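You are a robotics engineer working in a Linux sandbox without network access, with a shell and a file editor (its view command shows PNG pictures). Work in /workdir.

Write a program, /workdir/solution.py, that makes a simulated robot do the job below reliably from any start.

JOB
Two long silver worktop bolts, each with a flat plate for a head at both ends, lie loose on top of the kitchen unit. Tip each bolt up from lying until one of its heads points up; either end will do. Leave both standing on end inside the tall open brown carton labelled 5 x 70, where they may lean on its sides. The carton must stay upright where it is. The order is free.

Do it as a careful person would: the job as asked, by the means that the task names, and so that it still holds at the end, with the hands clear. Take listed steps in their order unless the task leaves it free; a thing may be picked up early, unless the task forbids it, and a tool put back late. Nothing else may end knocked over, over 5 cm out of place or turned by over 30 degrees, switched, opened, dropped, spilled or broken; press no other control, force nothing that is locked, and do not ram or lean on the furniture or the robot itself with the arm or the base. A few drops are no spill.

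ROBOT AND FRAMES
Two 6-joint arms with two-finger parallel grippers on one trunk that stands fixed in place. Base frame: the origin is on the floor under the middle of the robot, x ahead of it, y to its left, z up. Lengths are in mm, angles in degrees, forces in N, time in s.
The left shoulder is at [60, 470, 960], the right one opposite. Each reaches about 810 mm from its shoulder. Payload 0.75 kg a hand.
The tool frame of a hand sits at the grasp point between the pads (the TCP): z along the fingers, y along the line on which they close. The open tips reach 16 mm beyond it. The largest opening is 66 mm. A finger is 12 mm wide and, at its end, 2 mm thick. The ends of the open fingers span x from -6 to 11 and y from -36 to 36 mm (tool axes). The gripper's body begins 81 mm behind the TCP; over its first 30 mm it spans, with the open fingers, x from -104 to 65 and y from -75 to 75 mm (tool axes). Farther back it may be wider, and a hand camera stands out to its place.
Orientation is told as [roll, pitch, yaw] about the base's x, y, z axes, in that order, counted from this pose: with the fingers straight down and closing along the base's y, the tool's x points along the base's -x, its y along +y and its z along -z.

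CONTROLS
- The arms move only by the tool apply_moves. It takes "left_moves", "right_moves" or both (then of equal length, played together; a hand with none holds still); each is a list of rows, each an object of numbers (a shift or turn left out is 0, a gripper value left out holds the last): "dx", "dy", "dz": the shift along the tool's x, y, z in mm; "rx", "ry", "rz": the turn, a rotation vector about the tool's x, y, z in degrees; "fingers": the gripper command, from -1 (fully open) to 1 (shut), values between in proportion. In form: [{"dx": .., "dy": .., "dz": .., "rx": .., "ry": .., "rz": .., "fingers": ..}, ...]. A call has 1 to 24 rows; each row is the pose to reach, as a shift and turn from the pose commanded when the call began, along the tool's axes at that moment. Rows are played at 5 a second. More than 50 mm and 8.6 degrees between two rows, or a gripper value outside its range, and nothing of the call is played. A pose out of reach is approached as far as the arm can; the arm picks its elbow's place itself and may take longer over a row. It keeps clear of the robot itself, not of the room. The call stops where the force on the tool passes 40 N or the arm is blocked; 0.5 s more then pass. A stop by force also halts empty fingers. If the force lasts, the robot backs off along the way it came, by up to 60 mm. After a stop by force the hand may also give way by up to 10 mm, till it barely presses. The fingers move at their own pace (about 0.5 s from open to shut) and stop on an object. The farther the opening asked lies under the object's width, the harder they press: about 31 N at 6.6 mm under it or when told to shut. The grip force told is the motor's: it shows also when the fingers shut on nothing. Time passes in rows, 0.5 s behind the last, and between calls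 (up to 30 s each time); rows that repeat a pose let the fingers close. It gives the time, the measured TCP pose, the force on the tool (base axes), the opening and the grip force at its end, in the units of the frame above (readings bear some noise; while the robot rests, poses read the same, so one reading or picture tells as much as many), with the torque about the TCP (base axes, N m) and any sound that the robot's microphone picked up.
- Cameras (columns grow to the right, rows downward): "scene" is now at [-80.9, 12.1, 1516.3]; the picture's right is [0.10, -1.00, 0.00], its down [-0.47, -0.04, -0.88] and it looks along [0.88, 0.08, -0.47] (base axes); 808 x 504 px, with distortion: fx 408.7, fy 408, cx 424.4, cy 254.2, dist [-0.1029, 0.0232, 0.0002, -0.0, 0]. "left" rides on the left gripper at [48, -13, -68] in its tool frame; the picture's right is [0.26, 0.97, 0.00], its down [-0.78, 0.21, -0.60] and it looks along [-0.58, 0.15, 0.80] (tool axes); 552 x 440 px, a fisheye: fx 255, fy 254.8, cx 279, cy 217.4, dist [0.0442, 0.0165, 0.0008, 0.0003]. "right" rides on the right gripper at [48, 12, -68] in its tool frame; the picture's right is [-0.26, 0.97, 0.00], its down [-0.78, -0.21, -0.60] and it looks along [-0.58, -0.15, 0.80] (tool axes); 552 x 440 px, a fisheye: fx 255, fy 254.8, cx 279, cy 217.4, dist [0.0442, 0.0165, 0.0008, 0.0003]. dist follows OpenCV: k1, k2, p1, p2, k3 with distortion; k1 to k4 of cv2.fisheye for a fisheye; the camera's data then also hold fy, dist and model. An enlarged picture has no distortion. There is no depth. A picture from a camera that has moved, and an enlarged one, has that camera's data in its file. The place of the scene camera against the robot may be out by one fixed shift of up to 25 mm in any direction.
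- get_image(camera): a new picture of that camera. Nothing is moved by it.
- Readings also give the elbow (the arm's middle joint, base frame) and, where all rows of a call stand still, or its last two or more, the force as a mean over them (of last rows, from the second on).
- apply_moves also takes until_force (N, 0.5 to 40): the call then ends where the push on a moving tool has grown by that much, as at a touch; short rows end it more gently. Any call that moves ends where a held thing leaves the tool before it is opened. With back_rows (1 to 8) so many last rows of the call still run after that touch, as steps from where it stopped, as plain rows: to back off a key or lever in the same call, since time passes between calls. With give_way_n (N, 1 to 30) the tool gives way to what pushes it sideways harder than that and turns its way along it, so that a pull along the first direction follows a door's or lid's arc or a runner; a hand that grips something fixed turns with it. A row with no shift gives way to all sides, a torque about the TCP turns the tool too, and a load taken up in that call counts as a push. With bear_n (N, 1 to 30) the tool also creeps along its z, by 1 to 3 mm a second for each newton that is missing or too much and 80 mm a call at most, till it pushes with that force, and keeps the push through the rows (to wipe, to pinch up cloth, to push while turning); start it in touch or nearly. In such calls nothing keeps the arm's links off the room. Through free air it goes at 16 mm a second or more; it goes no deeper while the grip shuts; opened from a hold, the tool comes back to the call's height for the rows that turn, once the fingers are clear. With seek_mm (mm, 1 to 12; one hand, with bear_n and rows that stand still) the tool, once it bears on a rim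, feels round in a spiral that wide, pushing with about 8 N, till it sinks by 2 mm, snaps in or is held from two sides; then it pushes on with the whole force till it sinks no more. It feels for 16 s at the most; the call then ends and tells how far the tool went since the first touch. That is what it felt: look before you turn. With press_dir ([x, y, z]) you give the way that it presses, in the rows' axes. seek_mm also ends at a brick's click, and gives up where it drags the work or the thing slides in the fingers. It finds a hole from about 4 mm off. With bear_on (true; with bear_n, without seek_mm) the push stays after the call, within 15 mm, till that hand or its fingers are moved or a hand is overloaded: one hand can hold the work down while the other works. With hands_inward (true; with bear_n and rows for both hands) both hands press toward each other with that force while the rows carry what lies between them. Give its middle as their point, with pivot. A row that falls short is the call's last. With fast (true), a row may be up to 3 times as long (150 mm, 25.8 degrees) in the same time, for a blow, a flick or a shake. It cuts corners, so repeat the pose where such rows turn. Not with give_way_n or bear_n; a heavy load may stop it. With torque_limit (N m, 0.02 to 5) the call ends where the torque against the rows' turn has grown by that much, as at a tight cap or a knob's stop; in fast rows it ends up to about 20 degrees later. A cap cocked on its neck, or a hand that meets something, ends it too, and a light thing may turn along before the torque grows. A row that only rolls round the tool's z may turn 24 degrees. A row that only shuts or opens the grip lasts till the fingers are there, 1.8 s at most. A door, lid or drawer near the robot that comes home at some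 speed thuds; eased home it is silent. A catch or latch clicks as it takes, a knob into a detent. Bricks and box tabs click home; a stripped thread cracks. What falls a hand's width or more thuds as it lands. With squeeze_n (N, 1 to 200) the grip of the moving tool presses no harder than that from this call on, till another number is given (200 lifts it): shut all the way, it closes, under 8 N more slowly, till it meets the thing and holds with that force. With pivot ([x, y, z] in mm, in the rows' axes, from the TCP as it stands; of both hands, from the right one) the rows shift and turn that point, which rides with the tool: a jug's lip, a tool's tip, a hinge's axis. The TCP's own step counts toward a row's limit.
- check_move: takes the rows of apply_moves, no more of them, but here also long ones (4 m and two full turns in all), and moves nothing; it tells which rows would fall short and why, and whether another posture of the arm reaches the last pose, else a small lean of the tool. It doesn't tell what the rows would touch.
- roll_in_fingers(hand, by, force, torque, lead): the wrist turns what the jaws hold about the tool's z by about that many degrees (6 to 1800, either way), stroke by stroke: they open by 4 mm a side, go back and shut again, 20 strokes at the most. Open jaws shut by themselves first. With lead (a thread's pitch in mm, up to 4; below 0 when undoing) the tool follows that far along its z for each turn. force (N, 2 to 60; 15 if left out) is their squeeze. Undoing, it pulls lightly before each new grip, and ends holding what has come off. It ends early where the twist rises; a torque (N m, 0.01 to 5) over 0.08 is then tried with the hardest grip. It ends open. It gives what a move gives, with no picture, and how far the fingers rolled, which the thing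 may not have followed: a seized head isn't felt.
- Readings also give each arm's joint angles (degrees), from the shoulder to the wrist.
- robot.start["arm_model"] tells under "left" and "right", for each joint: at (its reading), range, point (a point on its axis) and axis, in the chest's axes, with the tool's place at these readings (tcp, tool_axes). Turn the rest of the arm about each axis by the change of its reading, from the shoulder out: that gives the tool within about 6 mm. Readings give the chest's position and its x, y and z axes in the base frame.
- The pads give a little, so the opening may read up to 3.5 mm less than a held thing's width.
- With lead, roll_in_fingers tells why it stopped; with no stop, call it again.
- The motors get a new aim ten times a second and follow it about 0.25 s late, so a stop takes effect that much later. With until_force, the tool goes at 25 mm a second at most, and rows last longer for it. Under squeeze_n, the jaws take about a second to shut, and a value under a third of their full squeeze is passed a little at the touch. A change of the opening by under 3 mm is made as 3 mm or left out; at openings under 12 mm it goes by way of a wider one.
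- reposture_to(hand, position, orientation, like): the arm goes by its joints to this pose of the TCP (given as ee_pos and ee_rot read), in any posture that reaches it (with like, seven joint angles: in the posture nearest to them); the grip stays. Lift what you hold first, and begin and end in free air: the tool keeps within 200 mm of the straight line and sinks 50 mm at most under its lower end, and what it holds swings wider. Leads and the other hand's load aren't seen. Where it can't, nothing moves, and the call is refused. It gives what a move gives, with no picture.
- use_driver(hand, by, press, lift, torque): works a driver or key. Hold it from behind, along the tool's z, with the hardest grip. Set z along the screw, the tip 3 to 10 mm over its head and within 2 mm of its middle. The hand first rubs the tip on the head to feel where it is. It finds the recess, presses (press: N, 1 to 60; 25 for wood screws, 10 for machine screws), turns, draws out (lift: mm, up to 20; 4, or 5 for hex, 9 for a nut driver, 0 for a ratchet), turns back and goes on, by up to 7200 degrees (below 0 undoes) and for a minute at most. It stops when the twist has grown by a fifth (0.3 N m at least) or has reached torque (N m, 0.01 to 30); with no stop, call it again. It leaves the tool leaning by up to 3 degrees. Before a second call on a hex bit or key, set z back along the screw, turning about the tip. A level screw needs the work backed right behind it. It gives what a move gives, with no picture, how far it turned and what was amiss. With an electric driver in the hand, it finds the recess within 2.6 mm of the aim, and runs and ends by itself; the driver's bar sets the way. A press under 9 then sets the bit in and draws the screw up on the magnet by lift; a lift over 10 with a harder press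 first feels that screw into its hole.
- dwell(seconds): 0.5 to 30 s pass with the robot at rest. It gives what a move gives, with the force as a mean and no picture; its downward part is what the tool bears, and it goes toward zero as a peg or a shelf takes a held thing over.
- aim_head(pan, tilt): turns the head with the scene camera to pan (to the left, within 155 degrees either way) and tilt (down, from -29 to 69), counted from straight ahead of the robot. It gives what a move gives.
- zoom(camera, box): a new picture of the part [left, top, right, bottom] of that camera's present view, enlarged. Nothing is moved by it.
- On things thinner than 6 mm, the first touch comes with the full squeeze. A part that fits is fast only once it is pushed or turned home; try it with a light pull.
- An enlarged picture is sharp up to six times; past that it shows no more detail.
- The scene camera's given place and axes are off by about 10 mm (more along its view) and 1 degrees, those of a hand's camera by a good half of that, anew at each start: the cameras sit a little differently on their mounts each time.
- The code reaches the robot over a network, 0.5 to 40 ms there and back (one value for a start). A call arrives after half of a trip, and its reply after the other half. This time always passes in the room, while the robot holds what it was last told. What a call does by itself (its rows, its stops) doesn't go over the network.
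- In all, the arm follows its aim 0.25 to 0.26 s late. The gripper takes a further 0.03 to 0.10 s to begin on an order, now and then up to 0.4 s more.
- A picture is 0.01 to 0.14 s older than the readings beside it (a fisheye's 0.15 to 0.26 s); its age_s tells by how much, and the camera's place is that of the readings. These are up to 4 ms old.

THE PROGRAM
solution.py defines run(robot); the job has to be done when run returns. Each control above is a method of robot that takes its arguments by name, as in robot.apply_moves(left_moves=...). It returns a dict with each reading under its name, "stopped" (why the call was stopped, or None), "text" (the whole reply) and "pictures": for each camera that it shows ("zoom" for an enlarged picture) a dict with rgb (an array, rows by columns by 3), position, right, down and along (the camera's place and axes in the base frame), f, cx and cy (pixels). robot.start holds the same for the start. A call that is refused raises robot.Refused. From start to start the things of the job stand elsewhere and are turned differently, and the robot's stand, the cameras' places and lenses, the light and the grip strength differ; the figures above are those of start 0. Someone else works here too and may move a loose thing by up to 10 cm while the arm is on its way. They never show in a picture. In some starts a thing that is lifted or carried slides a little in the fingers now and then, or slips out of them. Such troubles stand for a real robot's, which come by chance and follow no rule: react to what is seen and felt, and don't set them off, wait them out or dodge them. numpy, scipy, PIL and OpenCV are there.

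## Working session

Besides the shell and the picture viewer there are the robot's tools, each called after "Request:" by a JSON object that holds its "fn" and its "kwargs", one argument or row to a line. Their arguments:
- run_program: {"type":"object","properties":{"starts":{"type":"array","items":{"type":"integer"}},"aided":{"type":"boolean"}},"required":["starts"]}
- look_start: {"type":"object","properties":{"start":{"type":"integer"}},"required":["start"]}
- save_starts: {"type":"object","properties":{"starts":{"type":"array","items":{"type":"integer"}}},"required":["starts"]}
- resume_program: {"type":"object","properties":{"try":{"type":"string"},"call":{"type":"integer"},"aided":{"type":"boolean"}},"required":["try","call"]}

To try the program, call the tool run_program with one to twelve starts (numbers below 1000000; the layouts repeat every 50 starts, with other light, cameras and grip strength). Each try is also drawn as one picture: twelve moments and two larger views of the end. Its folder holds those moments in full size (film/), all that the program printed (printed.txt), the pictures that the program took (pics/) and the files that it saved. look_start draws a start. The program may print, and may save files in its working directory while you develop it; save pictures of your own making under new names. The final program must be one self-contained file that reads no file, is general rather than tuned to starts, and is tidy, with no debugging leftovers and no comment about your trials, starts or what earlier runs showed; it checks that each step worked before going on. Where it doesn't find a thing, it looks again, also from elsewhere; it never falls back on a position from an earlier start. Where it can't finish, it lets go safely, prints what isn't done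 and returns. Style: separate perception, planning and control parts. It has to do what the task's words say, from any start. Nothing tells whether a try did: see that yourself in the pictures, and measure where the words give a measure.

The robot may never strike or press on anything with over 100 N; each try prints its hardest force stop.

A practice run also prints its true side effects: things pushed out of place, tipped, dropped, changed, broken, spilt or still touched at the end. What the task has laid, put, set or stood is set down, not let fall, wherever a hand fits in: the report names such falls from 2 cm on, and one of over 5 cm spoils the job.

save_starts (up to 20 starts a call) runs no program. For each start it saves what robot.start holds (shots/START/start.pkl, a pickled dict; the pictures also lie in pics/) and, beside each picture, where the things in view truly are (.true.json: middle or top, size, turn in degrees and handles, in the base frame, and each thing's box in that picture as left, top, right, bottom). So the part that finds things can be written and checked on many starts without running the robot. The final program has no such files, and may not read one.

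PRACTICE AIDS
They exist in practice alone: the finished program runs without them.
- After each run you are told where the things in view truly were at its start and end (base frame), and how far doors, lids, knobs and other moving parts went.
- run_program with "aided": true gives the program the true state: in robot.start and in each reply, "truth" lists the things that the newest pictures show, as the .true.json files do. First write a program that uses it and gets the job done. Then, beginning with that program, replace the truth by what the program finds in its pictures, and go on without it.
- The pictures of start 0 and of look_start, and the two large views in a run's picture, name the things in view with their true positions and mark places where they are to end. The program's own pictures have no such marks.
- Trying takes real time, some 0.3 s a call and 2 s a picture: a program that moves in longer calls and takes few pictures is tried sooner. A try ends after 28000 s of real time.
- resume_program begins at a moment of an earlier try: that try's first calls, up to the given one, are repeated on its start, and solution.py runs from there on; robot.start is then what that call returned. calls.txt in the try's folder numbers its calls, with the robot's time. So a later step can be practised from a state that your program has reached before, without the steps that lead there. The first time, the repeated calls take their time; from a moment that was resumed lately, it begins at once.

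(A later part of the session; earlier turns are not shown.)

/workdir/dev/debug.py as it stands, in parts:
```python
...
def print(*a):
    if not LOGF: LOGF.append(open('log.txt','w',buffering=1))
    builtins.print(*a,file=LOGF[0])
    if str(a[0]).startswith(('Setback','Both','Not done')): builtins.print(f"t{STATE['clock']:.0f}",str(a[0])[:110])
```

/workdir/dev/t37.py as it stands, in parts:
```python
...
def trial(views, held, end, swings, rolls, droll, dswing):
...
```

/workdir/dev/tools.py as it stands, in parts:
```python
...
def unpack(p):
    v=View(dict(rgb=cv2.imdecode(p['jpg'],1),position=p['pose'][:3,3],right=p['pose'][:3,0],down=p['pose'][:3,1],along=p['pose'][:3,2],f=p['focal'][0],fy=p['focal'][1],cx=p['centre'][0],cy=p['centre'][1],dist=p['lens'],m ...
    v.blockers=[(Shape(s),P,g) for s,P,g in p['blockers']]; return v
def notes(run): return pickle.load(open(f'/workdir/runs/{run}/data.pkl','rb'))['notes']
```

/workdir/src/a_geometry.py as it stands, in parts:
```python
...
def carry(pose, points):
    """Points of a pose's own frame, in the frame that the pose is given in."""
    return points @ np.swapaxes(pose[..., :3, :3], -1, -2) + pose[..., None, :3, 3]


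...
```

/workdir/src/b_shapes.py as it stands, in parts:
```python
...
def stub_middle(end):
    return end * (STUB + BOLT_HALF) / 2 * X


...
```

```bash
cd /workdir && cat src/e_planning.py src/f_control.py
```

```text
# ======================================================================================
# Planning
# ======================================================================================

Pick = namedtuple("Pick", "worth arm bolt end grip")
Placing = namedtuple("Placing", "worth sight side beside above inside down away bolt")
Handover = namedtuple("Handover", "worth bolt grip")

BEST_LEAN = 25.0        # of a hand that takes a stub, outward along the bolt
TIP_HEIGHT = 3.0        # of the fingertips' corner over the surface that a stub lies on
SLANTS = np.array([0, 0.15, 0.3, 0.45])     # of a bolt as it enters the carton
TIPPED = np.array([0.055, 0.08, 0])         # and as it is set down, toward a corner
ROUTE_ROOM = 35.0


def stub_grip(end, lean=BEST_LEAN, swing=0.0, roll=0.0):
    """The hand's pose in the bolt's frame for a pinch on the stub beyond one plate.

    The hand leans outward with its camera toward the rod. Held so, a bolt can be stood on the
    carton's floor with the fingers still above the rim.
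    """
    outward = end * X
    axes = rot(lean * np.cross(Z, outward)) @ np.column_stack([-outward, np.cross(Z, outward), -Z])
    length, low, high = FINGER[0][:3]
    corners = np.array([[low, 0, length], [high, 0, length]]) @ axes.T
    skew = GRIP_OPENING / 2 * abs(np.sin(np.radians(swing)))     # keeps both tips off the plate
    position = ((STUB + skew - corners[1] @ outward) * outward
                + (TIP_HEIGHT - PLATE_HALF[2] - corners[0, 2]) * Z)
    pinch = make_pose(stub_middle(end))
    turn = make_pose(axes=rot(roll * X) @ rot(swing * Z))
    return pinch @ turn @ inv(pinch) @ make_pose(position, axes)


def hangs_loose(held, end):
    """Whether a held bolt has swung far down toward the line of the fingers."""
    return angle_between(-end * held[:3, 0], Z) < 90 - BEST_LEAN - 20


def way_in(bolt, end, grip):
    """The hand's poses on its way to a grip: three to look from, and the grip itself."""
    hand = bolt @ grip
    outward = end * bolt[:3, 0]
    up = unit((hand[:3, 2] @ outward) * outward - hand[:3, 2])
    steps = np.array([[110, -25], [45, 14], [18, 9], [0, 0]])
    return moved(hand, steps @ [up, outward])


def way_off(bolt, end, grip):
    """The pose of a hand that has let go of a stub and drawn back from it."""
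    hand = bolt @ grip
    return moved(hand, 30 * end * bolt[:3, 0] - 40 * hand[:3, 2])


def way_up(bolt, end, grip):
    """The hand's poses as it lifts a bolt and draws it back along its rod."""
    return moved(bolt @ grip, np.array([[25, 4], [70, 25]]) @ [Z, end * bolt[:3, 0]])


def clearance(shape, poses, things):
    """How far a shape, at each of its poses, stays from things (pairs of shape and pose)."""
    least = np.full(poses.shape[:-2], 500.0)
    for other, place in things:
        between = inv(place) @ poses
        least = np.minimum(least, other.distance(carry(between, shape.corners)).min(-1))
        least = np.minimum(least, shape.distance(carry(inv(between), other.wire)).min(-1))
    return least


def pointing(bolts, way):
    """The poses of bolts, turned end for end where their x is against this way."""
    return np.where((bolts[..., :3, 0] @ way)[..., None, None] > 0, bolts, end_for_end(bolts))


def lowest(shape, poses):
    return carry(poses, shape.corners)[..., 2].min(-1)


def ease(value, least, ample):
    """0 where a value is ample, -1 where it is just enough, and no good at all below that."""
    share = np.minimum((value - least) / (ample - least), 1)
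    return np.where(share < 0, -np.inf, -(1 - share) ** 2)


def reach_ease(arm, paths, least):
    """How easily an arm follows each path (poses along the last axis) without a flip."""
    joints = arm.joints_for(paths)
    smooth = np.abs(np.diff(joints, axis=-2)).max((-1, -2)) < 70
    return ease(np.where(smooth, arm.model.margin(joints).min(-1), -1), least, 18)


def hanging_hand(held, end, foot, up, back):
    """Poses of a hand, come from the side back, whose bolt stands on foot and points along up."""
    top = end * held[:3, 0]
    behind = unit(top[2] * top - Z)
    back, up = np.broadcast_arrays(unit(back - (back * up).sum(-1, keepdims=True) * up), up)
    axes = np.stack([back, np.cross(up, back), up], -1) @ [behind, np.cross(top, behind), top]
    return make_pose(foot - axes @ (held[:3, 3] - BOLT_HALF * top), axes)


class Planner:
    """Chooses grips, meeting places and ways, given what is known of the things on the unit."""

    def __init__(self, arms):
        self.arms = arms
        self.carton, self.head_eyes = None, None
        self.lying, self.standing = [], []
        self.jams = []          # where a bolt would not go down

    @property
    def table(self):
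        return self.carton[2, 3]

    def other(self, arm):
        return next(other for other in self.arms if other is not arm)

    def things(self, but=None):
        bolts = [(BOLT, pose) for pose in self.lying + self.standing if pose is not but]
        return [(CARTON, self.carton)] + bolts

    def next_pick(self, tried):
        """The best way to take up one of the lying bolts, shunning what failed before."""
        picks, onward = [], {}
        for bolt, arm, end in itertools.product(self.lying, self.arms, (1, -1)):
            flat = np.degrees(np.arctan2(-bolt[2, 1], bolt[2, 2]))
            ways = grid((25, 20, 15), (0, -9, 9), (0, -7, 7))       # lean, swing and roll
            grips = [stub_grip(end, *way) for way in ways + [0, 0, flat]]
            paths = np.array([[*way_in(bolt, end, g), *way_up(bolt, end, g)] for g in grips])
            things = self.things(but=bolt)
            worth = (reach_ease(arm, paths, 4) + ease(clearance(HAND, paths, things).min(-1), 8, 35)
                     + ease(clearance(OPEN_HAND, paths[:, 0], things), 20, 50)
                     - np.abs(ways - [BEST_LEAN, 0, 0]) @ [0.03, 0.04, 0.06])
            for index in np.flatnonzero(np.isfinite(worth)):
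                key = (arm.side, end, ways[index, 0])
                if key not in onward:
                    onward[key] = self.onward_worth(arm, inv(stub_grip(end, key[2])), end)
                pick = Pick(0, arm, bolt, end, grips[index])
                again = sum(np.less(gap(bolt @ pick.grip, pose), (15, 4)).all() for pose in tried)
                picks.append(pick._replace(worth=worth[index] + onward[key] - 0.3 * again))
        return max(picks, key=lambda pick: pick.worth, default=None)

    def onward_worth(self, arm, held, end):
        """What the best way on is worth, once a bolt is held so."""
        return max(self.placing(arm, held, end).worth, self.worth_by_other(arm, end), -9)

    def worth_by_other(self, arm, end):
        """What it is worth to pass the bolt to the other hand and let that place it."""
        return self.placing(self.other(arm), inv(stub_grip(-end)), -end).worth - 1.0

    def room_to_walls(self, bolts):
        """How far those parts of bolts that are down in the carton stay from its walls."""
        corners = carry(inv(self.carton) @ bolts, BOLT.corners)
        walls = (CARTON_HALF - CARD - np.abs(corners[..., :2])).min(-1)
        return np.where(corners[..., 2] < CARTON_HEIGHT + 8, walls, 500).min(-1)

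    def room_to_standing(self, bolts):
        """How far sinking bolts stay from a standing one, whose plates they cannot get under."""
        return clearance(LEDGES, pointing(bolts, -Z),
                         [(LEDGES, pointing(pose, Z)) for pose in self.standing])

    def placing(self, arm, held, end, least=7.0, side=None):
        """The best way into the carton for a held bolt, from any side or from near this one.

        The bolt goes in where the mouth is freest, leaning toward the hand if the reach needs
        it, and is set down tipped a little toward a corner, where it then comes to rest.
        """
        best = Placing(-np.inf, *[None] * 8)
        for side in np.arange(0, 360, 10.0) if side is None else side + np.arange(-20, 21, 10.0):
            back = level(side)

            def hand(foot, up):
                return hanging_hand(held, end, carry(self.carton, foot.reshape(-1, 3)).reshape(
                    foot.shape), unit(up @ self.carton[:3, :3].T), back)

            if arm.model.margin(arm.joints_for(hand(CARD * Z, Z))) < -25:
                continue
            spot = self.freest_spot(hand, held)
            for foot, up, worth in self.resting_places(hand, back, held):
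                paths = self.ways_down(hand, back, spot, foot, up)
                worth = (worth + reach_ease(arm, paths, least) - 0.6 * SLANTS
                         - 0.3 * (angle_between(back, -X) < 25))
                if worth.max() <= best.worth:
                    continue
                sight = np.median(self.sight(arm, paths[:, :2], held, self.head_eyes), -1).min(1)
                worth += self.room_ease(paths, held) - np.maximum(0.7 - sight, 0)
                if worth.max() > best.worth:
                    path = paths[worth.argmax()]
                    best = Placing(worth.max(), sight[worth.argmax()], side, path[0], path[1],
                                   path[2:4], path[4:7], path[7:], path[6] @ held)
        return best

    def sight(self, arm, hands, held, eyes):
        """For each pose of a hand and each eye: the share of the held bolt that the eye sees."""
        rod = carry(hands @ held, np.outer(np.linspace(-0.93, 0.93, 15), BOLT_HALF * X))
        rod, eyes = np.broadcast_arrays(rod[..., None, :, :], eyes[:, None])
        hidden = np.zeros(rod.shape[:-1], bool)
        for shape, pose in arm.body(hands) + [(CARTON, self.carton)]:
            back = inv(pose)[..., None, :, :]
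            hidden |= shape.hides(carry(back, rod), carry(back, eyes), 3)
        return 1 - hidden.mean(-1)

    def freest_spot(self, hand, held):
        """Where in the mouth the lower plate has the most room (the carton's frame)."""
        spots = grid(range(-21, 22, 7), range(-14, 15, 7), [110])
        bolts = hand(spots + np.linspace(-12, 24, 7)[:, None, None] * Z, Z) @ held
        room = np.minimum(self.room_to_walls(bolts), self.room_to_standing(bolts)).min(0)
        return spots[np.argmax(room - 0.02 * np.hypot(*spots.T[:2]))] * [1, 1, 0]

    def resting_places(self, hand, back, held):
        """For places by the long walls: a foot, as low as the rim lets it go, a rod, and a worth.

        The first bolt goes to a corner, well tipped so that it stays there. That leaves the most
        room for the second, which takes whatever place is free.
        """
        half = np.abs((inv(self.carton) @ hand(0 * Z, Z) @ held)[:3, :3]) @ PLATE_HALF
        choices = (grid((-1, -0.5, 0, 0.5, 1), (-1, 1), [0], (0.6, 0), (0, 0.09)) if self.standing
                   else grid((-1, 1), (-1, 1), [0], [1], [0]))
        for *place, tip, slant in choices:
            tipped = tip * TIPPED * place
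            foot = place * (np.r_[CARTON_HALF - CARD, 0] - half - 4.5) - 135 * tipped
            feet = foot + np.outer(CARD + np.arange(0, 13, 1.5), Z)
            up = Z + tipped + slant * back @ self.carton[:3, :3]
            free = clearance(HAND, hand(feet, up), self.things()) > 1.5
            if free.any():
                yield feet[free.argmax()], up, 0.2 * (tip - 1) - 0.06 * free.argmax()

    def ways_down(self, hand, back, spot, foot, up):
        """For each slant: the hand beside, above and in the carton, down, up and away again.

        It rises before it draws back, or its fingers would drag the bolt's top along.
        """
        slanted = Z + SLANTS[:, None, None] * (back @ self.carton[:3, :3])
        feet = spot + (CARTON_HEIGHT - 15) * Z + np.array([[42], [8], [-25]]) * slanted
        entry = hand(feet, slanted)
        shares = np.array([[1], [2], [3]]) / 3
        down = hand(feet[:, 2:] + shares * (foot - feet[:, 2:]), slanted + shares * (up - slanted))
        return np.concatenate([moved(entry[:, :1], 85 * back + 8 * Z), entry, down,
                               moved(down[:, 2:], np.array([16 * Z, 45 * back + 36 * Z]))], 1)

    def room_ease(self, paths, held):
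        """How easily the hand and its bolt pass the carton and a bolt that stands in it."""
        bolts = paths[:, 1:7] @ held
        walls = self.room_to_walls(bolts)
        hand = clearance(HAND, np.delete(paths, 6, 1), self.things()).min(1)
        flap = clearance(HAND, paths, [(FLAP, self.carton)]).min(1)
        worth = (ease(walls[:, :3].min(1), -2, 10) + ease(walls[:, 3:].min(1), -4, 4)
                 + ease(hand, 3, 12) + ease(flap, 3, 15))
        if self.standing and np.isfinite(worth).any():
            steps = np.linspace(bolts[:, :-1], bolts[:, 1:], 7)     # thin plates slip between few
            worth += 3 * ease(self.room_to_standing(steps).min((0, 2)), -9, 8)
        return worth - sum(gap(bolts[0, -1], jam)[0] < 10 for jam in self.jams)

    def handover(self, giver, held, end):
        """Where to hold a bolt, low over the unit, so that the other hand can take its far end."""
        taker, grip = self.other(giver), stub_grip(-end)
        toward_giver = 90 * np.sign(giver.model.shoulder[1])
        places = grid((-90, -45, 0), range(-150, 151, 50), (90, 150, 210, 270))
        places += [self.carton[0, 3], 0, self.table]
        turns = [rot((toward_giver + 90 - 90 * end + yaw) * Z) @ rot(tilt * Y)
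                 for yaw in (-30, 0, 30) for tilt in (-15, 0, 15)]
        axes = np.array([rot(-roll * np.sign(turn[1, 0]) * turn[:, 0]) @ turn
                         for turn in turns for roll in (0, 25, 50, 75)])
        bolts = make_pose(places[:, None], axes).reshape(-1, 4, 4)
        taking = bolts[:, None] @ way_in(np.eye(4), -end, grip)
        giving = bolts[:, None] @ np.array([inv(held), way_off(np.eye(4), end, inv(held))])
        worth = (reach_ease(taker, taking, 5) + reach_ease(giver, giving, 5)
                 + (bolts[:, 0, 3] - self.carton[0, 3]) / 150 - (bolts[:, 2, 3] - self.table) / 400)
        order = np.argsort(-worth)[:400]
        hands = np.concatenate([taking[order], giving[order]], 1)
        room = np.minimum(self.room_for(HAND, hands).min(1), self.room_for(BOLT, bolts[order]))
        worth = worth[order] + ease(room, 30, 60)
        return Handover(worth.max(), bolts[order[worth.argmax()]], grip)

    def laying(self, arm, held, end, places):
        """The hand's way down with a bolt, however it hangs, to where a bolt has lain; or None.

        The bolt's free end touches first, and the hand then sinks in an arc round that end.
        """
        best, things = (-np.inf, None), self.things()
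        for place, turn, along in itertools.product(places, (0, 180), (0, -20, 20)):
            bolt = make_pose(np.r_[place[:2, 3], self.table + PLATE_HALF[1]] + along * place[:3, 0],
                             rot((heading(place[:3, 0]) + turn) * Z))
            hand, outward = bolt @ stub_grip(end), end * bolt[:3, 0]
            sag = np.arcsin(np.clip(end * (hand @ held)[2, 0], 0, 1)) * np.linspace(1, 0, 6)
            arc = moved(hand, 1.8 * BOLT_HALF * np.c_[np.sin(sag), np.cos(sag) - 1] @ [Z, outward])
            path = np.vstack([moved(arc[:1], 50 * Z), arc, moved(arc[-1:], 70 * Z + 20 * outward)])
            room = min(clearance(HAND, path, things).min(), clearance(BOLT, bolt, things))
            worth = reach_ease(arm, path, 2) + ease(room, 10, 35) - abs(along) / 100
            if worth > best[0]:
                best = worth, path
        return best[1]

    def lookout(self, arm, lens, tried):
        """The pose from which a hand's camera best sees into the carton, and what it is worth.

        Standpoints near those that were tried count for less.
        """
        spots = np.array([far * unit(level(side) * slope + Z) for far in (160, 210, 260)
                          for slope in (0.15, 0.4, 0.8) for side in range(0, 360, 30)])
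        eyes = carry(self.carton, spots + CARTON_HEIGHT * Z)
        x, y, z = spots.T
        worth = (-np.hypot(x, y + 20) / z - z / 400 - 0.5 * (y > 0.12 * z)
                 - sum(np.linalg.norm(eyes - eye, axis=1) < 45 for eye in tried))
        rim = box_corners([*-CARTON_HALF, 100], [*CARTON_HALF, CARTON_HEIGHT])
        return self.camera_pose(arm, lens, eyes, worth, carry(self.carton, rim))

    def watch_post(self, arm, lens, held, plan):
        """The pose from which a hand's camera best sees the other hand put its bolt in."""
        placer = self.other(arm)
        hands = np.array([plan.beside, plan.above, plan.down[-1], plan.away[-1]])
        spots = np.array([far * level(side) + rise * Z for far in (240, 320, 400, 480)
                          for rise in (190, 260, 330) for side in range(0, 360, 15)])
        eyes = self.carton[:3, 3] + spots
        worth = (ease(self.sight(placer, hands[:2], held, eyes).min(0), 0.45, 0.85)
                 - np.linalg.norm(spots, axis=1) / 600)
        plates = carry(hands[:2] @ held, BOLT.corners[:16:4])
        scene = np.vstack([carry(self.carton, MOUTH.corners), *plates])
        bodies = [part for hand in hands for part in placer.body(hand)]
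        return self.camera_pose(arm, lens, eyes, worth, scene, bodies)

    def camera_pose(self, arm, lens, eyes, worths, target, bodies=()):
        """The best pose of a hand that has its camera at one of these eyes, with target in view.

        The lens is the camera's view in the tool frame. Bodies are given a wide berth.
        """
        toward = heading(self.carton[:3, 3] - arm.model.shoulder)
        angles = grid(toward + np.arange(-30, 31, 30), (110, 130, 150), range(-150, 151, 30))
        axes = Rotation.from_euler("ZYZ", angles, degrees=True).as_matrix()
        poses = make_pose(eyes[:, None] - axes @ lens.eye, axes).reshape(-1, 4, 4)
        joints = arm.joints_for(poses)
        worth = (worths.repeat(len(axes)) + ease(arm.model.margin(joints), 5, 15)
                 - np.abs(joints - arm.aim).max(1) / 600)
        poses, worth = poses[np.argsort(-worth)[:6000]], -np.sort(-worth)[:6000]
        local = carry(inv(poses), target)
        seen = lens.inside(lens.project(local), 35) & lens.unblocked(local)
        worth += ease(seen.mean(1), 0.7, 1)
        poses, worth = poses[np.argsort(-worth)[:400]], -np.sort(-worth)[:400]
        worth += (ease(self.room_for(OPEN_HAND, poses), 25, 45)
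                  + ease(clearance(OPEN_HAND, poses, bodies), 50, 90))
        return worth.max(), poses[worth.argmax()]

    def room_for(self, shape, poses, more=()):
        """How far a shape stays from the known things, some more, and the unit's top."""
        return np.minimum(clearance(shape, poses, self.things() + list(more)),
                          lowest(shape, poses) - self.table + 15)

    def route(self, arm, goal, held=None, more=()):
        """Joint angles to pass through on the way to goal, clear of the things and the unit."""
        more = [*self.other(arm).body(), *more]
        detours = grid((0, -20, 20), (0, -15, -30, -45), (0, -20, 20), [0], (0, -35), [0])
        best = -np.inf, None
        for detour in sorted(detours, key=np.linalg.norm):
            stations = arm.aim + np.outer([0, 0.2, 0.8, 1], goal - arm.aim)
            stations[1:3] = np.clip(stations[1:3] + detour, arm.model.low + 3, arm.model.high - 3)
            path = np.vstack([np.linspace(a, b, 14) for a, b in zip(stations, stations[1:])])
            forearms, hands = (moved(link, arm.shift) for link in arm.model.links(path))
            rooms = [self.room_for(OPEN_HAND if held is None else HAND, hands, more),
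                     clearance(FOREARM, forearms, [(CARTON, self.carton)]) - 10,
                     *([] if held is None else [self.room_for(BOLT, hands @ held, more)])]
            spare = min((room - min(ROUTE_ROOM, room[0] - 2, room[-1] - 2)).min() for room in rooms)
            spare = min(spare, arm.model.margin(path[1:-1]).min() + 3)
            if spare > best[0]:
                best = spare, stations[1:]
            if spare >= 0:
                break
        if best[0] < -15:
            raise Setback(f"the {arm.side} arm has no clear way")
        return best[1]


# ======================================================================================
# Control
# ======================================================================================

TOOL_DOWN = np.diag([-1.0, 1.0, -1.0])
JOINT_FRICTION = np.array([0.17, 0.9, 0.5, 0.25, 0.25, 0.25])   # the lead that gets a joint going
JOINT_SAG = np.array([0.0, -0.7, 0.15, 0.0, 0.0, 0.0])          # the lead that bears its weight


class Arm:
    """One soft arm. Its pose is what it reads, put right by what the cameras last saw."""

    def __init__(self, robot, side):
        self.robot, self.side = robot, side
        self.model = Kinematics(robot.start, side)
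        self.shift, self.twist = np.zeros(3), np.zeros(3)
        self.trim = np.zeros(6)
        self.fingers = -1.0
        self.note(robot.start)
        self.command, self.aim, self.home = self.reading, self.joints, self.joints

    def note(self, reply):
        """Take the arm's readings from a reply of the robot."""
        axes = Rotation.from_euler("xyz", reply[f"{self.side}_ee_rot"], degrees=True).as_matrix()
        self.reading = make_pose(reply[f"{self.side}_ee_pos"], axes @ TOOL_DOWN)
        self.opening = reply[f"{self.side}_grip_width"]

    @property
    def joints(self):
        return self.model.joints(self.reading)

    @property
    def pose(self):
        return moved(self.reading, self.shift, self.twist)

    def correct(self, pose):
        """Take it that the hand truly is at this pose."""
        self.shift, self.twist = np.split(offset(pose, self.reading), 2)

    def joints_for(self, poses):
        return self.model.joints(moved(poses, -self.shift, -self.twist))

    def body(self, poses=None):
        """The hand and the forearm (pairs of shape and pose): now, or with the hand at poses."""
        hand, poses = (hand_shape(self.opening), self.pose) if poses is None else (HAND, poses)
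        forearms = self.model.links(self.joints_for(poses))[0]
        return [(hand, poses), (FOREARM, moved(forearms, self.shift))]

    def play(self, commands):
        """Send command poses as rows, split so that none is too long."""
        poses = []
        for last, pose in zip([self.command] + commands, commands):
            parts = int(max(np.divide(gap(pose, last), (48, 8.3)))) + 1
            poses += [blend(last, pose, (k + 1) / parts) for k in range(parts)]
        for first in range(0, len(poses), 24):
            steps = inv(self.command) @ np.array(poses[first:first + 24])
            rows = [dict(zip(("dx", "dy", "dz", "rx", "ry", "rz", "fingers"),
                             map(float, (*step[:3, 3], *rotvec(step[:3, :3]), self.fingers))))
                    for step in steps]
            reply = self.robot.apply_moves(**{f"{self.side}_moves": rows})
            self.note(reply)
            if reply["stopped"] or "out of reach" in reply["text"]:
                print("   t", reply["clock"], self.reading[:3, 3], "" if reply["stopped"] else [l for l in reply["text"].splitlines() if "reach" in l]) #DBG
                self.command, self.aim = self.reading, self.joints
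                why = reply["stopped"] or "out of reach"
                raise Setback(f"the {self.side} arm stopped short: {why}")
            self.command = poses[first + len(rows) - 1]

    def follow(self, path):
        """Run through joint angles. Each joint's command leads by its friction on the way."""
        leads, lead = [], np.zeros(6)
        for step in np.diff([self.aim, *path], axis=0):
            lead = np.clip(lead + 8 * step, -JOINT_FRICTION, JOINT_FRICTION)
            leads.append(lead)
        self.aim = path[-1]
        joints = np.vstack([np.add(path, leads), self.aim + lead, self.aim + lead, self.aim])
        self.play(list(self.model.pose(joints + self.trim + JOINT_SAG)))
        LOG.append((self.side, path, self.trim.copy(), lead, self.joints)) #DBG

    def swing(self, stations):
        """Go through these joint angles, all joints moving evenly from one to the next."""
        shares = np.linspace(0, 1, 100)[:, None]
        path = np.vstack([a + shares * (b - a) for a, b in zip([self.aim, *stations], stations)])
        poses = self.model.pose(path)
        efforts = [max(np.divide(gap(a, b), (28, 7))) for a, b in zip(poses, poses[1:])]
        done = np.cumsum([0] + efforts)
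        marks = np.linspace(0, done[-1], int(done[-1]) + 2)[1:-1]
        self.follow([*path[np.searchsorted(done, marks)], path[-1]])

    def glide(self, *poses, step=15.0):
        """Go in straight lines through these poses, by so many millimetres a row."""
        path, start = [], moved(self.model.pose(self.aim), self.shift, self.twist)
        for pose in poses:
            rows = int(max(np.divide(gap(pose, start), (step, step / 3)))) + 1
            path += [blend(start, pose, (k + 1) / rows) for k in range(rows)]
            start = pose
        path = self.joints_for(np.array(path))
        if np.abs(np.diff([self.aim, *path], axis=0)).max() > 60:
            raise Setback(f"the {self.side} wrist would have to flip")
        self.follow(path)

    def is_there(self, within):
        return np.less(gap(self.reading, self.model.pose(self.aim)), (within, 1.5)).all()

    def settle(self, within=1.5):
        """Trim the command till the arm reads what it aims at. A trim that fails is forgotten."""
        trim = self.trim
        for _ in range(3):
            if self.is_there(within):
                break
            goal, self.aim = self.aim, self.joints
            self.trim = self.trim + 0.5 * (goal - self.aim)
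            self.follow([goal])
        if not self.is_there(3):
            self.trim = trim

    def relax(self):
        """Stop pressing on whatever the hand has met."""
        self.aim = self.joints
        self.follow([self.aim])

    def set_down(self, pose):
        """Go down to a pose without pressing there. True if the hand is stopped on the way."""
        try:
            self.glide(pose, step=6)
        except Setback:
            return True
        self.relax()
        return False

    def open_on_the_way(self, opening):
        """Set the opening that the fingers take during the next move."""
        self.fingers = 1 - 2 * opening / FULL_OPENING

    def grip(self, opening):
        """Open or shut the fingers where the hand is."""
        self.open_on_the_way(opening)
        self.play([self.command] * 4)

    @property
    def pinches(self):
        """Whether the shut fingers have a rod between them."""
        return self.fingers > 0.9 and ROD_RADIUS < self.opening < 3 * ROD_RADIUS
```

```bash
cd /workdir && cat src/c_vision.py && cat dev/t37.py dev/t36.py && cat dev/brief.sh
```

```text
# ======================================================================================
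# Perception: fitting shapes to the edges in pictures
# ======================================================================================

EDGE_CONTRAST = 1.0     # the step in Lab units per pixel that counts as half an edge
EDGE_BINS = 12          # edge directions that are told apart
CHROMA = 2.0            # weight of colour against brightness
CHANCE = 0.3            # the share of an outline that meets edges by mere chance
MODEL_ERROR = 0.3       # mm by which a rounded edge may miss the model's
SOFT = 2.5              # changes wider than so many pixels are shading, not edges


class View:
    """A picture, its camera, and the things in it that may hide others."""

    def __init__(self, picture):
        axes = np.column_stack([picture[name] for name in ("right", "down", "along")])
        self.pose = make_pose(picture["position"], Rotation.from_matrix(axes).as_matrix())
        self.focal = np.array([picture["f"], picture.get("fy", picture["f"])])
        self.centre = np.array([picture["cx"], picture["cy"]])
        self.lens = np.array(picture.get("dist", np.zeros(5)), float)
        self.fisheye = picture.get("model") == "fisheye"
        self.rgb = np.asarray(picture["rgb"])
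        self.size = np.array(self.rgb.shape[1::-1])
        lab = cv2.cvtColor(self.rgb.astype(np.float32) / 255, cv2.COLOR_RGB2Lab)
        self.lab = cv2.GaussianBlur(lab * np.float32([1, CHROMA, CHROMA]), (0, 0), 0.7)
        self.blockers = []
        self.veiled = np.zeros(self.rgb.shape[:2], np.uint8)
        self.maps = {}

    @property
    def eye(self):
        return self.pose[:3, 3]

    def project(self, points):
        local = (points - self.eye) @ self.pose[:3, :3]
        k = self.lens
        if self.fisheye:
            aside = np.maximum(np.linalg.norm(local[..., :2], axis=-1, keepdims=True), 1e-9)
            a = np.arctan2(aside, local[..., 2:])
            flat = local[..., :2] / aside * a * np.polyval(np.r_[k[3::-1], 1], a * a)
        else:
            flat = local[..., :2] / np.maximum(local[..., 2:], 1e-3)
            r2 = np.minimum((flat ** 2).sum(-1, keepdims=True), 4.0)
            flat = flat * (1 + r2 * (k[0] + r2 * (k[1] + r2 * k[4])))
        return flat * self.focal + self.centre

    def inside(self, pixels, border=3):
        return ((pixels > border) & (pixels < self.size - 1 - border)).all(-1)

    def scale(self, point):
        """Pixels per millimetre at this point."""
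        sight = point - self.eye
        return self.focal[0] / (np.linalg.norm(sight) if self.fisheye else sight @ self.pose[:3, 2])

    def from_above(self, centre, reach, scale):
        """A square of the level plane through centre, redrawn as if looked straight down on."""
        steps = np.arange(-reach, reach, 1 / scale)
        spots = self.project(centre - steps[:, None, None] * X - steps[:, None] * Y)
        rgb = cv2.remap(self.rgb, spots.astype(np.float32), None, cv2.INTER_CUBIC,
                        borderMode=cv2.BORDER_REPLICATE)
        sight = centre - self.eye
        view = View(dict(rgb=rgb, position=self.eye, right=-Y, down=-X, along=-Z,
                         f=-scale * sight[2], cx=scale * (reach + sight[1]),
                         cy=scale * (reach + sight[0])))
        view.blockers = list(self.blockers)
        view.veiled[~self.inside(spots)] = 1
        return view

    def reframe(self, pose):
        """Move the camera and what blocks it to a frame in which the old one has this pose."""
        self.pose = pose @ self.pose
        self.blockers = [(shape, pose @ place, grow) for shape, place, grow in self.blockers]

    def veil(self, shape, pose):
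        """From now on ignore the part of the picture that this thing accounts for."""
        for solid in shape.solids:
            corners = cv2.convexHull(self.project(carry(pose, solid)).round().astype(np.int32))
            cv2.fillConvexPoly(self.veiled, corners, 1)
            cv2.polylines(self.veiled, [corners], True, 1, round(2 * self.scale(pose[:3, 3])))
        self.maps = {}

    def shows(self, points):
        """Which points are in the picture, and neither hidden nor veiled."""
        pixels = self.project(points)
        columns, rows = np.clip(pixels, 0, self.size - 1).astype(int).T
        return self.inside(pixels) & self.unblocked(points) & (self.veiled[rows, columns] == 0)

    def unblocked(self, points):
        free = np.ones(points.shape[:-1], bool)
        for shape, pose, grow in self.blockers:
            back = inv(pose)
            free &= ~shape.hides(carry(back, points), carry(back, self.eye[None])[0], grow)
        return free

    def outline(self, shape, pose):
        """A thing's edge points (world), their pixels and the edges' normals in the picture."""
        points, tangents = shape.outline(carry(inv(pose), self.eye[None])[0])
        points, tangents = carry(pose, points), tangents @ pose[:3, :3].T
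        pixels = self.project(points)
        along = unit(self.project(points + 0.5 * tangents) - pixels)
        return points, pixels, along[:, ::-1] * [-1, 1]

    def colours(self, pixels):
        flat = pixels.reshape(len(pixels), -1, 2).astype(np.float32)
        found = cv2.remap(self.lab, flat, None, cv2.INTER_LINEAR, borderMode=cv2.BORDER_REPLICATE)
        return found.reshape(pixels.shape[:-1] + (3,))

    def nearest_edges(self, pixels, normals, reach):
        """For each point: how far along its normal an edge of the picture lies, and how clear."""
        span = int(np.ceil(2.5 * reach)) + 6
        steps = np.arange(-span, span + 1.0)
        sideways = np.arange(-4, 5, 2.0)[:, None] * (normals[:, None, ::-1] * [-1, 1])
        spots = (pixels[:, None] + steps[:, None] * normals[:, None])[:, :, None]
        profile = self.colours(spots + sideways[:, None]).mean(2)
        slope = (profile[:, 2:] - profile[:, :-2]) / 2
        sharp = slope - gaussian_filter1d(slope, SOFT, axis=1, mode="nearest")
        slope = np.maximum((sharp * unit(slope)).sum(-1), 0)
        before, peak, after = slope[:, :-2], slope[:, 1:-1], slope[:, 2:]
        place = steps[2:-2] + (after - before) / np.maximum(4 * peak - 2 * (before + after), 1e-6)
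        clarity = np.where((peak >= before) & (peak > after),
                           peak ** 2 / (peak ** 2 + EDGE_CONTRAST ** 2), 0)
        merit = clarity * np.exp(-0.5 * (place / reach) ** 2)
        best = np.arange(len(pixels)), merit.argmax(1)
        return np.where(merit[best] > 0, place[best], 0), merit[best]

    def edge_maps(self, shrink):
        """One shrunk map for each direction, high near the edges that run that way."""
        if shrink not in self.maps:
            detail = self.lab - cv2.GaussianBlur(self.lab, (0, 0), SOFT)
            dx, dy = (cv2.Sobel(detail, -1, *order) / 8 for order in ((1, 0), (0, 1)))
            xx, xy, yy = (cv2.GaussianBlur((a * b).sum(-1), (0, 0), 0.8)
                          for a, b in ((dx, dx), (dx, dy), (dy, dy)))
            usual = np.minimum(cv2.blur(xx + yy, (25, 25)), 30)
            maps = []
            for angle in np.arange(EDGE_BINS) * 2 * np.pi / EDGE_BINS:
                agree = np.maximum((xx - yy) * np.cos(angle) + 2 * xy * np.sin(angle), 0)
                agree *= (agree / (xx + yy + 1e-6)) ** 3 * (1 - self.veiled)
                agree /= xx + yy + EDGE_CONTRAST ** 2 + 0.3 * usual
                agree = cv2.dilate(agree.astype(np.float32), np.ones((shrink | 1,) * 2))
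                agree = cv2.GaussianBlur(agree, (0, 0), 0.7 * shrink)[::shrink, ::shrink]
                maps.append(agree - 0.7 * cv2.blur(agree, (15, 15)))
            self.maps[shrink] = np.array(maps)
        return self.maps[shrink]


def sweep(view, shape, poses, reach, grain, plane=None, keep=6, pivot=np.zeros(3)):
    """Slide each trial pose's outline over the picture, by up to reach, in steps of grain.

    Returns the best unlike poses, best first. They are shifted across the line of sight, or
    within the plane with the given normal, by as much as puts the pivot (a point of the thing)
    where it was found.
    """
    found = []
    for pose in poses:
        origin = carry(pose, pivot[None])[0]
        points, pixels, normals = view.outline(shape, pose)
        scale = view.scale(origin)
        use = view.inside(pixels, -reach * scale / 2)
        if reach < shape.length:
            use &= view.unblocked(points)
        if use.sum() < 20:
            continue
        shrink = max(1, round(grain * scale))
        span = int(reach * scale / shrink) + 1
        cells = np.round(pixels[use] / shrink).astype(int)
        corner = cells.min(0) - span
        maps = view.edge_maps(shrink)
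        top = max(0, -corner.min(), *(cells.max(0) + span + 1 - maps.shape[:0:-1]))
        maps = np.pad(maps, ((0, 0), (top, top), (top, top))) if top else maps
        windows = sliding_window_view(maps, (2 * span + 1,) * 2, (1, 2))
        bins = np.round(np.arctan2(normals[use, 1], normals[use, 0]) * EDGE_BINS / np.pi)
        cells += top - span
        score = windows[bins.astype(int) % EDGE_BINS, cells[:, 1], cells[:, 0]].sum(0)
        score /= np.sqrt(use.sum())
        sight = unit(origin - view.eye)
        normal = sight if plane is None else plane
        ways = np.linalg.svd(normal[None])[2][1:]
        to_ways = np.linalg.inv(view.project(origin + ways) - view.project(origin))
        for _ in range(2):
            row, column = np.unravel_index(score.argmax(), score.shape)
            shift = (np.array([column, row]) - span) * shrink @ to_ways @ ways
            found.append((score[row, column], moved(pose, shift)))
            score[max(0, row - 3):row + 4, max(0, column - 3):column + 4] = -1
    best = []
    for score, pose in sorted(found, key=lambda item: -item[0]):
        if all(np.greater(gap(pose, other), (4 * grain, 8)).any() for other in best):
            best.append(pose)
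            if len(best) == keep:
                break
    return best


class Fit:
    """A thing's pose, drawn onto the edges in one or more views, and how well they bear it out.

    Start is the first guess. The prior is the expected pose; spread tells how far the pivot (a
    point of the thing) may have shifted from there along each axis, and the thing turned.
    """

    def __init__(self, shape, views, start, spread, prior=None, pivot=(0, 0, 0),
                 reaches=(5, 4, 3, 2, 1.5, 1, 1)):
        self.shape, self.views, self.pose = shape, views, start
        pivot = make_pose(pivot)
        prior = (start if prior is None else prior) @ pivot
        stiffness = np.diag(1 / np.square(np.asarray(spread, float)))
        for reach in reaches:
            here = self.pose @ pivot
            slopes, errors, merits = self.match(here[:3, 3], reach)
            weighted = slopes.T * merits / (2 * reach) ** 2
            step = np.linalg.solve(weighted @ slopes + stiffness,
                                   weighted @ errors + stiffness @ offset(prior, here))
            self.pose = moved(here, step[:3], step[3:]) @ inv(pivot)
        merits = self.match(prior[:3, 3], 1.0)[2]
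        strain = offset(prior, self.pose @ pivot)
        self.count = len(merits)
        self.score = merits.sum() / (self.count + 10)
        self.support = (merits - CHANCE).sum() - strain @ stiffness @ strain / 2

    def match(self, centre, reach):
        """For each edge point: how it moves with the pose, how far off its edge is, how clear."""
        slopes, errors, merits = [np.zeros((0, 6))], [[]], [[]]
        for view in self.views:
            points, pixels, normals = view.outline(self.shape, self.pose)
            use = view.shows(points)
            if not use.any():
                continue
            points, pixels, normals = points[use], pixels[use], normals[use]
            coarse = np.clip(MODEL_ERROR * view.scale(centre), 1, 2.5)
            pull = ((view.project(points + 0.1 * np.eye(3)[:, None]) - pixels) * normals).sum(-1)
            pull = pull.T / 0.1 / coarse
            slopes.append(np.c_[pull, np.radians(np.cross(points - centre, pull))])
            error, merit = view.nearest_edges(pixels, normals, reach * coarse)
            errors.append(error / coarse)
            merits.append(merit)
        return np.vstack(slopes), np.concatenate(errors), np.concatenate(merits)
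from tools import *
def trial(views, held, end, swings, rolls, droll, dswing):
    stub = stub_middle(end)
    pinch = make_pose(carry(held, stub[None])[0] * [1, 0, 1])
    rod = unit(held[:3, 0] * [1, 0, 1])
    axes = rot(np.degrees(np.cross(held[:3, 0], rod))) @ held[:3, :3]
    sight = unit(pinch[:3, 3] - views[-1].eye)
    def seed(swing=0, roll=0, depth=0):
        return moved(pinch, depth * sight, swing * Y) @ make_pose(axes=axes @ rot(roll * X)) @ make_pose(-stub)
    seeds = itertools.starmap(seed, itertools.product(swings, rolls, (-3, 0, 3)))
    starts = [seed()] + sweep(views[-1], BOLT, seeds, 8, 0.5, None, 8, stub)
    f=best_fit(BOLT, views, starts, [3, 0.7, 2.5, droll, dswing, max(2,droll/2)], seed(), stub)
    r=rotvec(inv(seed())[:3,:3]@f.pose[:3,:3]); return f, f'{f.score:.2f}/{f.support:.0f} roll{r[0]:.0f} sw{r[1]:.0f} y{r[2]:.0f}'
if __name__=='__main__':
  for a in sys.argv[1:]:
    run,ks=a.split(':'); N=notes(run.replace('_','_start'))
    for k in map(int,ks.split(',')):
        x=N[k]; held=x['prior']; end=min((1,-1),key=lambda e:np.linalg.norm(carry(held,stub_middle(e)[None]))); V=[unpack(v) for v in x['views']]
        print(run,k,f"was {x['score']:.2f}",'|',trial(V,held,end,[0],range(-10,11,5),5,.3)[1],'|',trial(V,held,end,[0],range(-45,46,5),25,.3)[1],'|',trial(V,held,end,range(-24,25,4),range(-45,46,9),25,10)[1],flush=True)
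from tools import *
import os
ds=sorted(glob.glob('/workdir/runs/01[78]_start*'))[int(sys.argv[1])::2]
for d in ds:
    d=os.path.basename(d); out=[]
    for k,x in enumerate(notes(d)):
        if x['tag']!='in hand': continue
        held=x['prior']; end=min((1,-1),key=lambda e:np.linalg.norm(carry(held,stub_middle(e)[None])))
        t=time.time(); f=fit_held_bolt([unpack(v) for v in x['views']],held,end); g=gap(f.pose,x['pose'])
        out.append(f'{f.score:.2f}'+(f' [#{k} was {x["score"]:.2f}, now {offset(f.pose,held).round(1)}]' if g[0]>1.5 or g[1]>1.5 else ''))
    print(d,' '.join(out),f'{time.time()-t:.1f}s',flush=True)
#!/bin/sh
# brief.sh run s1 s2 ...
r=$1; shift
for s in "$@"; do echo "== $s"; grep  'pick\|pinch\|Setback\|deliver\|placing\|support\|foot miss\|slipped' /workdir/runs/${r}_start$s/log.txt | cut -c1-100 | tr '\n' ';' | sed 's/pinch miss: out, up, aside/pm/g; s/foot miss/fm/g; s/  */ /g; s/pick/\npick/g; s/\[ /[/g; s/ \]/]/g'; echo; done
```

```bash
cd /workdir/dev && cat tools.py && cat t38.py && cat > t39.py <<'EOF'
from tools import *
from t37 import trial
import os
for run in sys.argv[1:]:
    N=notes(run.replace('_','_start'))
    for k,x in enumerate(N):
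        if x['tag']!='in hand': continue
        held=x['prior']; end=min((1,-1),key=lambda e:np.linalg.norm(carry(held,stub_middle(e)[None]))); V=[unpack(v) for v in x['views']]
        t=time.time()
        a=trial(V,held,end,[0],range(-10,11,5),5,.3)[1]; t1=time.time()
        b=trial(V,held,end,range(-24,25,4),range(-45,46,9),25,10)[1]; t2=time.time()
        c=trial(V,held,end,range(-90,41,5),range(-45,46,9),25,15)[1]; t3=time.time()
        print(run,k,f"was {x['score']:.2f}",'|',a,'|',b,'|',c,f'{t1-t:.1f} {t2-t1:.1f} {t3-t2:.1f}',flush=True)
EOF
(python3 t39.py 021_29 021_54 > /tmp/a.txt &  python3 t39.py 021_53 021_55 021_56 021_11 > /tmp/b.txt; wait); cat /tmp/a.txt /tmp/b.txt
```

```text
import pickle,glob,time,json,sys
import numpy as np
np.set_printoptions(precision=2,suppress=True,linewidth=170)
LOG=[]
def note(*a): pass
for f in sorted(glob.glob('/workdir/src/*.py')): exec(compile(open(f).read(),f,'exec'))
def draw(view,items,up=1):
    im=view.rgb[:,:,::-1].copy()
    if up!=1: im=cv2.resize(im,None,fx=up,fy=up,interpolation=cv2.INTER_CUBIC)
    for shape,pose in items:
        pts,px,n=view.outline(shape,pose); use=view.inside(px)&view.unblocked(pts)
        if not use.any(): continue
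        e,m=view.nearest_edges(px[use],n[use],1.0)
        for p,nn,mm in zip((px[use]+.5)*up-.5,n[use],m):
            t=nn[::-1]*[-1,1]*1.5*up
            cv2.line(im,tuple(np.round((p-t)*16).astype(int)),tuple(np.round((p+t)*16).astype(int)),(0,255,0) if mm>0.4 else (0,0,255),1,cv2.LINE_AA,4)
    return im
def crop(view,im,shape,pose,size,pad=12):
    px=view.project(carry(pose,shape.corners)); lo=np.clip(px.min(0)-pad,0,view.size-20).astype(int); hi=np.clip(px.max(0)+pad,lo+20,view.size).astype(int)
    k=im.shape[1]/view.size[0]; c=im[int(lo[1]*k):int(hi[1]*k),int(lo[0]*k):int(hi[0]*k)]
    return fitin(c,size)
def fitin(c,size):
    s=min(size[0]/c.shape[1],size[1]/c.shape[0]); c=cv2.resize(c,(max(1,int(c.shape[1]*s)),max(1,int(c.shape[0]*s))),interpolation=cv2.INTER_AREA if s<1 else cv2.INTER_CUBIC)
    return np.pad(c,((0,size[1]-c.shape[0]),(0,size[0]-c.shape[1]),(0,0)))
def montage(ims,cols,out='/workdir/dbg/m.png'):
    ims=list(ims)
    while len(ims)%cols: ims.append(np.zeros_like(ims[0]))
    cv2.imwrite(out,np.vstack([np.hstack(ims[k:k+cols]) for k in range(0,len(ims),cols)]))
def label(im,t): cv2.putText(im,t,(3,14),0,0.45,(0,255,255),1,cv2.LINE_AA); return im
def true_carton(t):
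    R=rot(t['yaw']*Z); return make_pose(np.array([*t['centre'][:2],945.])-4*R[:,1],R)
def true_bolt(t): return make_pose(t['centre'],rot(t['yaw']*Z))
def load_pic(f):
    d=json.load(open(f[:-3]+'json')); d['rgb']=cv2.imread(f)[:,:,::-1].copy(); return d

R0=np.diag([-1.,1,-1])
def read_pose(r,side): return make_pose(r[side+'_ee_pos'],Rotation.from_euler('xyz',r[side+'_ee_rot'],degrees=True).as_matrix()@R0)
def unpack(p):
    v=View(dict(rgb=cv2.imdecode(p['jpg'],1),position=p['pose'][:3,3],right=p['pose'][:3,0],down=p['pose'][:3,1],along=p['pose'][:3,2],f=p['focal'][0],fy=p['focal'][1],cx=p['centre'][0],cy=p['centre'][1],dist=p['lens'],model='fisheye' if p['fisheye'] else ''))
    v.blockers=[(Shape(s),P,g) for s,P,g in p['blockers']]; return v
def notes(run): return pickle.load(open(f'/workdir/runs/{run}/data.pkl','rb'))['notes']
import glob,re,numpy as np
np.set_printoptions(precision=1,suppress=True,linewidth=170)
for d in sorted(glob.glob('/workdir/runs/01[578]_start*')):
    L=open(d+'/log.txt').read().splitlines(); cur=None; hs=[]
    for l in L+['deliver']:
        if l.startswith('deliver'):
            if cur: print(d[14:],' '.join(hs),'| first',cur[0],'sum',np.sum(cur,0),round(np.linalg.norm(np.sum(cur,0))))
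            cur=[]; hs=[]
        if 'in hand' in l and cur is not None: hs.append(l.split()[5])
        m=re.search(r'stereo ([\d.]+) n(\d+) \[(.*)\]',l)
        if m and float(m[1])>.45 and int(m[2])>60: cur.append(np.array(m[3].split(),float)[3:])
021_29 9 was 0.70 | 0.70/76 roll-1 sw-0 y0 | 0.76/80 roll-5 sw2 y-0 | 0.73/74 roll-5 sw-1 y0 0.4 0.9 1.3
021_29 10 was 0.64 | 0.65/59 roll-7 sw-0 y-0 | 0.73/74 roll-15 sw-4 y-0 | 0.73/74 roll-15 sw-4 y-0 0.3 0.8 1.3
021_29 15 was 0.67 | 0.67/65 roll-4 sw0 y0 | 0.70/73 roll39 sw7 y-3 | 0.71/72 roll47 sw7 y-3 0.3 0.8 1.2
021_29 37 was 0.59 | 0.59/48 roll1 sw-0 y-0 | 0.67/60 roll-34 sw-5 y-0 | 0.67/60 roll-35 sw-5 y-0 0.4 0.8 1.2
021_29 38 was 0.66 | 0.50/33 roll4 sw-0 y1 | 0.81/78 roll-17 sw10 y1 | 0.81/79 roll-17 sw10 y1 0.4 0.8 1.3
021_29 44 was 0.66 | 0.49/32 roll5 sw-0 y1 | 0.83/81 roll-17 sw10 y1 | 0.83/81 roll-17 sw10 y1 0.4 0.8 1.2
021_29 51 was 0.68 | 0.49/31 roll4 sw-0 y1 | 0.81/79 roll-16 sw10 y1 | 0.83/82 roll-18 sw10 y1 0.4 0.8 1.2
021_29 59 was 0.61 | 0.50/32 roll5 sw-0 y1 | 0.83/80 roll-17 sw10 y1 | 0.83/81 roll-17 sw10 y1 0.4 0.8 1.3
021_29 73 was 0.65 | 0.66/58 roll1 sw0 y-0 | 0.66/58 roll2 sw0 y-0 | 0.66/59 roll-35 sw-5 y-1 0.4 0.8 1.3
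021_29 74 was 0.76 | 0.76/69 roll-3 sw-0 y-0 | 0.74/73 roll9 sw-5 y1 | 0.78/72 roll-5 sw-1 y-0 0.4 0.8 1.2
021_29 79 was 0.67 | 0.67/55 roll-3 sw-0 y-0 | 0.70/66 roll-37 sw-6 y-1 | 0.71/67 roll-34 sw-7 y-1 0.4 0.8 1.2
021_54 9 was 0.78 | 0.78/68 roll-1 sw-0 y0 | 0.75/69 roll-1 sw-5 y-1 | 0.77/67 roll-1 sw-0 y0 0.3 0.7 1.2
021_54 10 was 0.78 | 0.78/68 roll0 sw0 y0 | 0.79/75 roll-0 sw-5 y-1 | 0.79/75 roll-0 sw-5 y-1 0.3 0.8 1.2
021_54 15 was 0.78 | 0.78/62 roll2 sw0 y-0 | 0.76/71 roll-0 sw-5 y-1 | 0.75/69 roll-0 sw-5 y-1 0.3 0.7 1.2
021_54 37 was 0.65 | 0.65/59 roll2 sw0 y-0 | 0.64/58 roll1 sw1 y0 | 0.64/58 roll1 sw2 y0 0.4 0.8 1.3
021_54 38 was 0.72 | 0.72/71 roll0 sw0 y-0 | 0.70/72 roll-6 sw9 y1 | 0.71/73 roll-5 sw9 y0 0.4 0.8 1.4
021_54 43 was 0.75 | 0.75/75 roll0 sw0 y-0 | 0.75/75 roll0 sw1 y-0 | 0.75/75 roll0 sw1 y-0 0.4 0.8 1.3
021_53 24 was 0.81 | 0.81/84 roll-0 sw-0 y0 | 0.80/84 roll-0 sw-0 y0 | 0.81/84 roll-0 sw-0 y0 0.4 0.9 1.3
021_53 25 was 0.70 | 0.70/67 roll-0 sw0 y-0 | 0.75/75 roll-0 sw-1 y0 | 0.75/74 roll-0 sw-1 y0 0.4 0.9 1.4
021_53 30 was 0.74 | 0.74/61 roll-4 sw0 y0 | 0.76/75 roll-21 sw-1 y0 | 0.76/75 roll-21 sw-1 y0 0.3 0.9 1.3
021_53 35 was 0.70 | 0.70/63 roll-3 sw-0 y-0 | 0.79/76 roll-9 sw-1 y0 | 0.79/76 roll-9 sw-1 y0 0.3 0.9 1.3
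021_53 57 was 0.77 | 0.77/67 roll1 sw-0 y-0 | 0.73/68 roll-3 sw-5 y-1 | 0.78/68 roll2 sw-0 y-1 0.3 0.8 1.2
021_53 58 was 0.61 | 0.42/17 roll7 sw-0 y-1 | 0.69/60 roll16 sw10 y-1 | 0.69/60 roll16 sw10 y-1 0.3 0.7 1.2
021_55 9 was 0.72 | 0.72/64 roll-0 sw-0 y-0 | 0.74/74 roll-2 sw-2 y-0 | 0.73/72 roll-2 sw-0 y-0 0.3 0.8 1.3
021_55 10 was 0.69 | 0.70/67 roll-1 sw-0 y-0 | 0.70/67 roll-1 sw-1 y-0 | 0.71/68 roll-1 sw-1 y-0 0.3 0.9 1.3
021_55 15 was 0.67 | 0.67/61 roll-1 sw0 y-0 | 0.67/61 roll-1 sw-1 y-1 | 0.66/60 roll-1 sw-2 y-1 0.4 0.9 1.4
021_55 39 was 0.73 | 0.73/68 roll-1 sw-0 y-0 | 0.72/72 roll12 sw-0 y0 | 0.72/72 roll12 sw-0 y0 0.4 0.9 1.4
021_55 40 was 0.76 | 0.76/71 roll-0 sw0 y0 | 0.77/72 roll-0 sw1 y0 | 0.77/72 roll-0 sw1 y0 0.4 0.9 1.4
021_55 45 was 0.73 | 0.73/67 roll-0 sw0 y0 | 0.74/68 roll-1 sw0 y0 | 0.74/68 roll-1 sw0 y0 0.4 0.9 1.4
021_56 11 was 0.72 | 0.72/72 roll1 sw-0 y-0 | 0.73/73 roll1 sw-1 y-0 | 0.73/73 roll1 sw-1 y-0 0.4 0.9 1.5
021_56 12 was 0.74 | 0.74/75 roll0 sw0 y0 | 0.77/79 roll0 sw-2 y0 | 0.77/79 roll0 sw-2 y0 0.4 0.9 1.4
021_56 17 was 0.68 | 0.68/65 roll0 sw0 y0 | 0.72/70 roll0 sw-2 y0 | 0.72/70 roll-0 sw-2 y0 0.4 1.0 1.5
021_56 39 was 0.78 | 0.78/71 roll-0 sw0 y-0 | 0.78/72 roll-3 sw-5 y-1 | 0.78/73 roll-3 sw-5 y-1 0.4 0.8 1.4
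021_56 40 was 0.78 | 0.78/72 roll-1 sw0 y-0 | 0.80/76 roll-2 sw-6 y-1 | 0.80/76 roll-2 sw-6 y-1 0.4 0.8 1.3
021_56 45 was 0.66 | 0.66/60 roll1 sw-0 y-0 | 0.66/59 roll1 sw-1 y-0 | 0.66/59 roll1 sw-1 y-0 0.4 0.9 1.4
021_56 46 was 0.72 | 0.72/75 roll-2 sw0 y-0 | 0.73/75 roll-2 sw0 y-0 | 0.73/75 roll-2 sw0 y-0 0.4 0.9 1.4
021_56 51 was 0.70 | 0.70/66 roll-0 sw0 y0 | 0.69/68 roll-4 sw0 y-0 | 0.69/68 roll-4 sw0 y-0 0.4 1.0 1.5
021_11 9 was 0.69 | 0.69/64 roll-1 sw0 y-0 | 0.71/68 roll-1 sw7 y0 | 0.71/68 roll-1 sw7 y1 0.5 0.9 1.4
021_11 10 was 0.72 | 0.73/69 roll0 sw0 y-0 | 0.77/76 roll0 sw7 y0 | 0.76/75 roll0 sw7 y0 0.4 0.9 1.4
021_11 15 was 0.66 | 0.64/55 roll-0 sw0 y-1 | 0.58/46 roll-15 sw1 y-1 | 0.64/59 roll-4 sw1 y-1 0.4 0.9 1.5
021_11 17 was 0.72 | 0.72/66 roll-1 sw0 y-1 | 0.76/72 roll0 sw3 y-1 | 0.76/72 roll0 sw3 y-1 0.4 1.0 1.4
021_11 23 was 0.75 | 0.75/72 roll-1 sw0 y-1 | 0.76/79 roll-3 sw2 y-1 | 0.74/76 roll-13 sw2 y-1 0.4 0.9 1.3
021_11 48 was 0.77 | 0.77/74 roll-2 sw-0 y-0 | 0.76/76 roll-1 sw-1 y-0 | 0.77/75 roll-2 sw-1 y-0 0.3 0.8 1.4
021_11 50 was 0.71 | 0.71/66 roll-0 sw-0 y-0 | 0.73/69 roll-1 sw-1 y-0 | 0.72/69 roll-1 sw-1 y-0 0.3 0.8 1.4
021_11 56 was 0.72 | 0.73/68 roll-1 sw-0 y-0 | 0.73/69 roll-1 sw-0 y-0 | 0.73/69 roll-1 sw-0 y-0 0.3 0.9 1.4
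```

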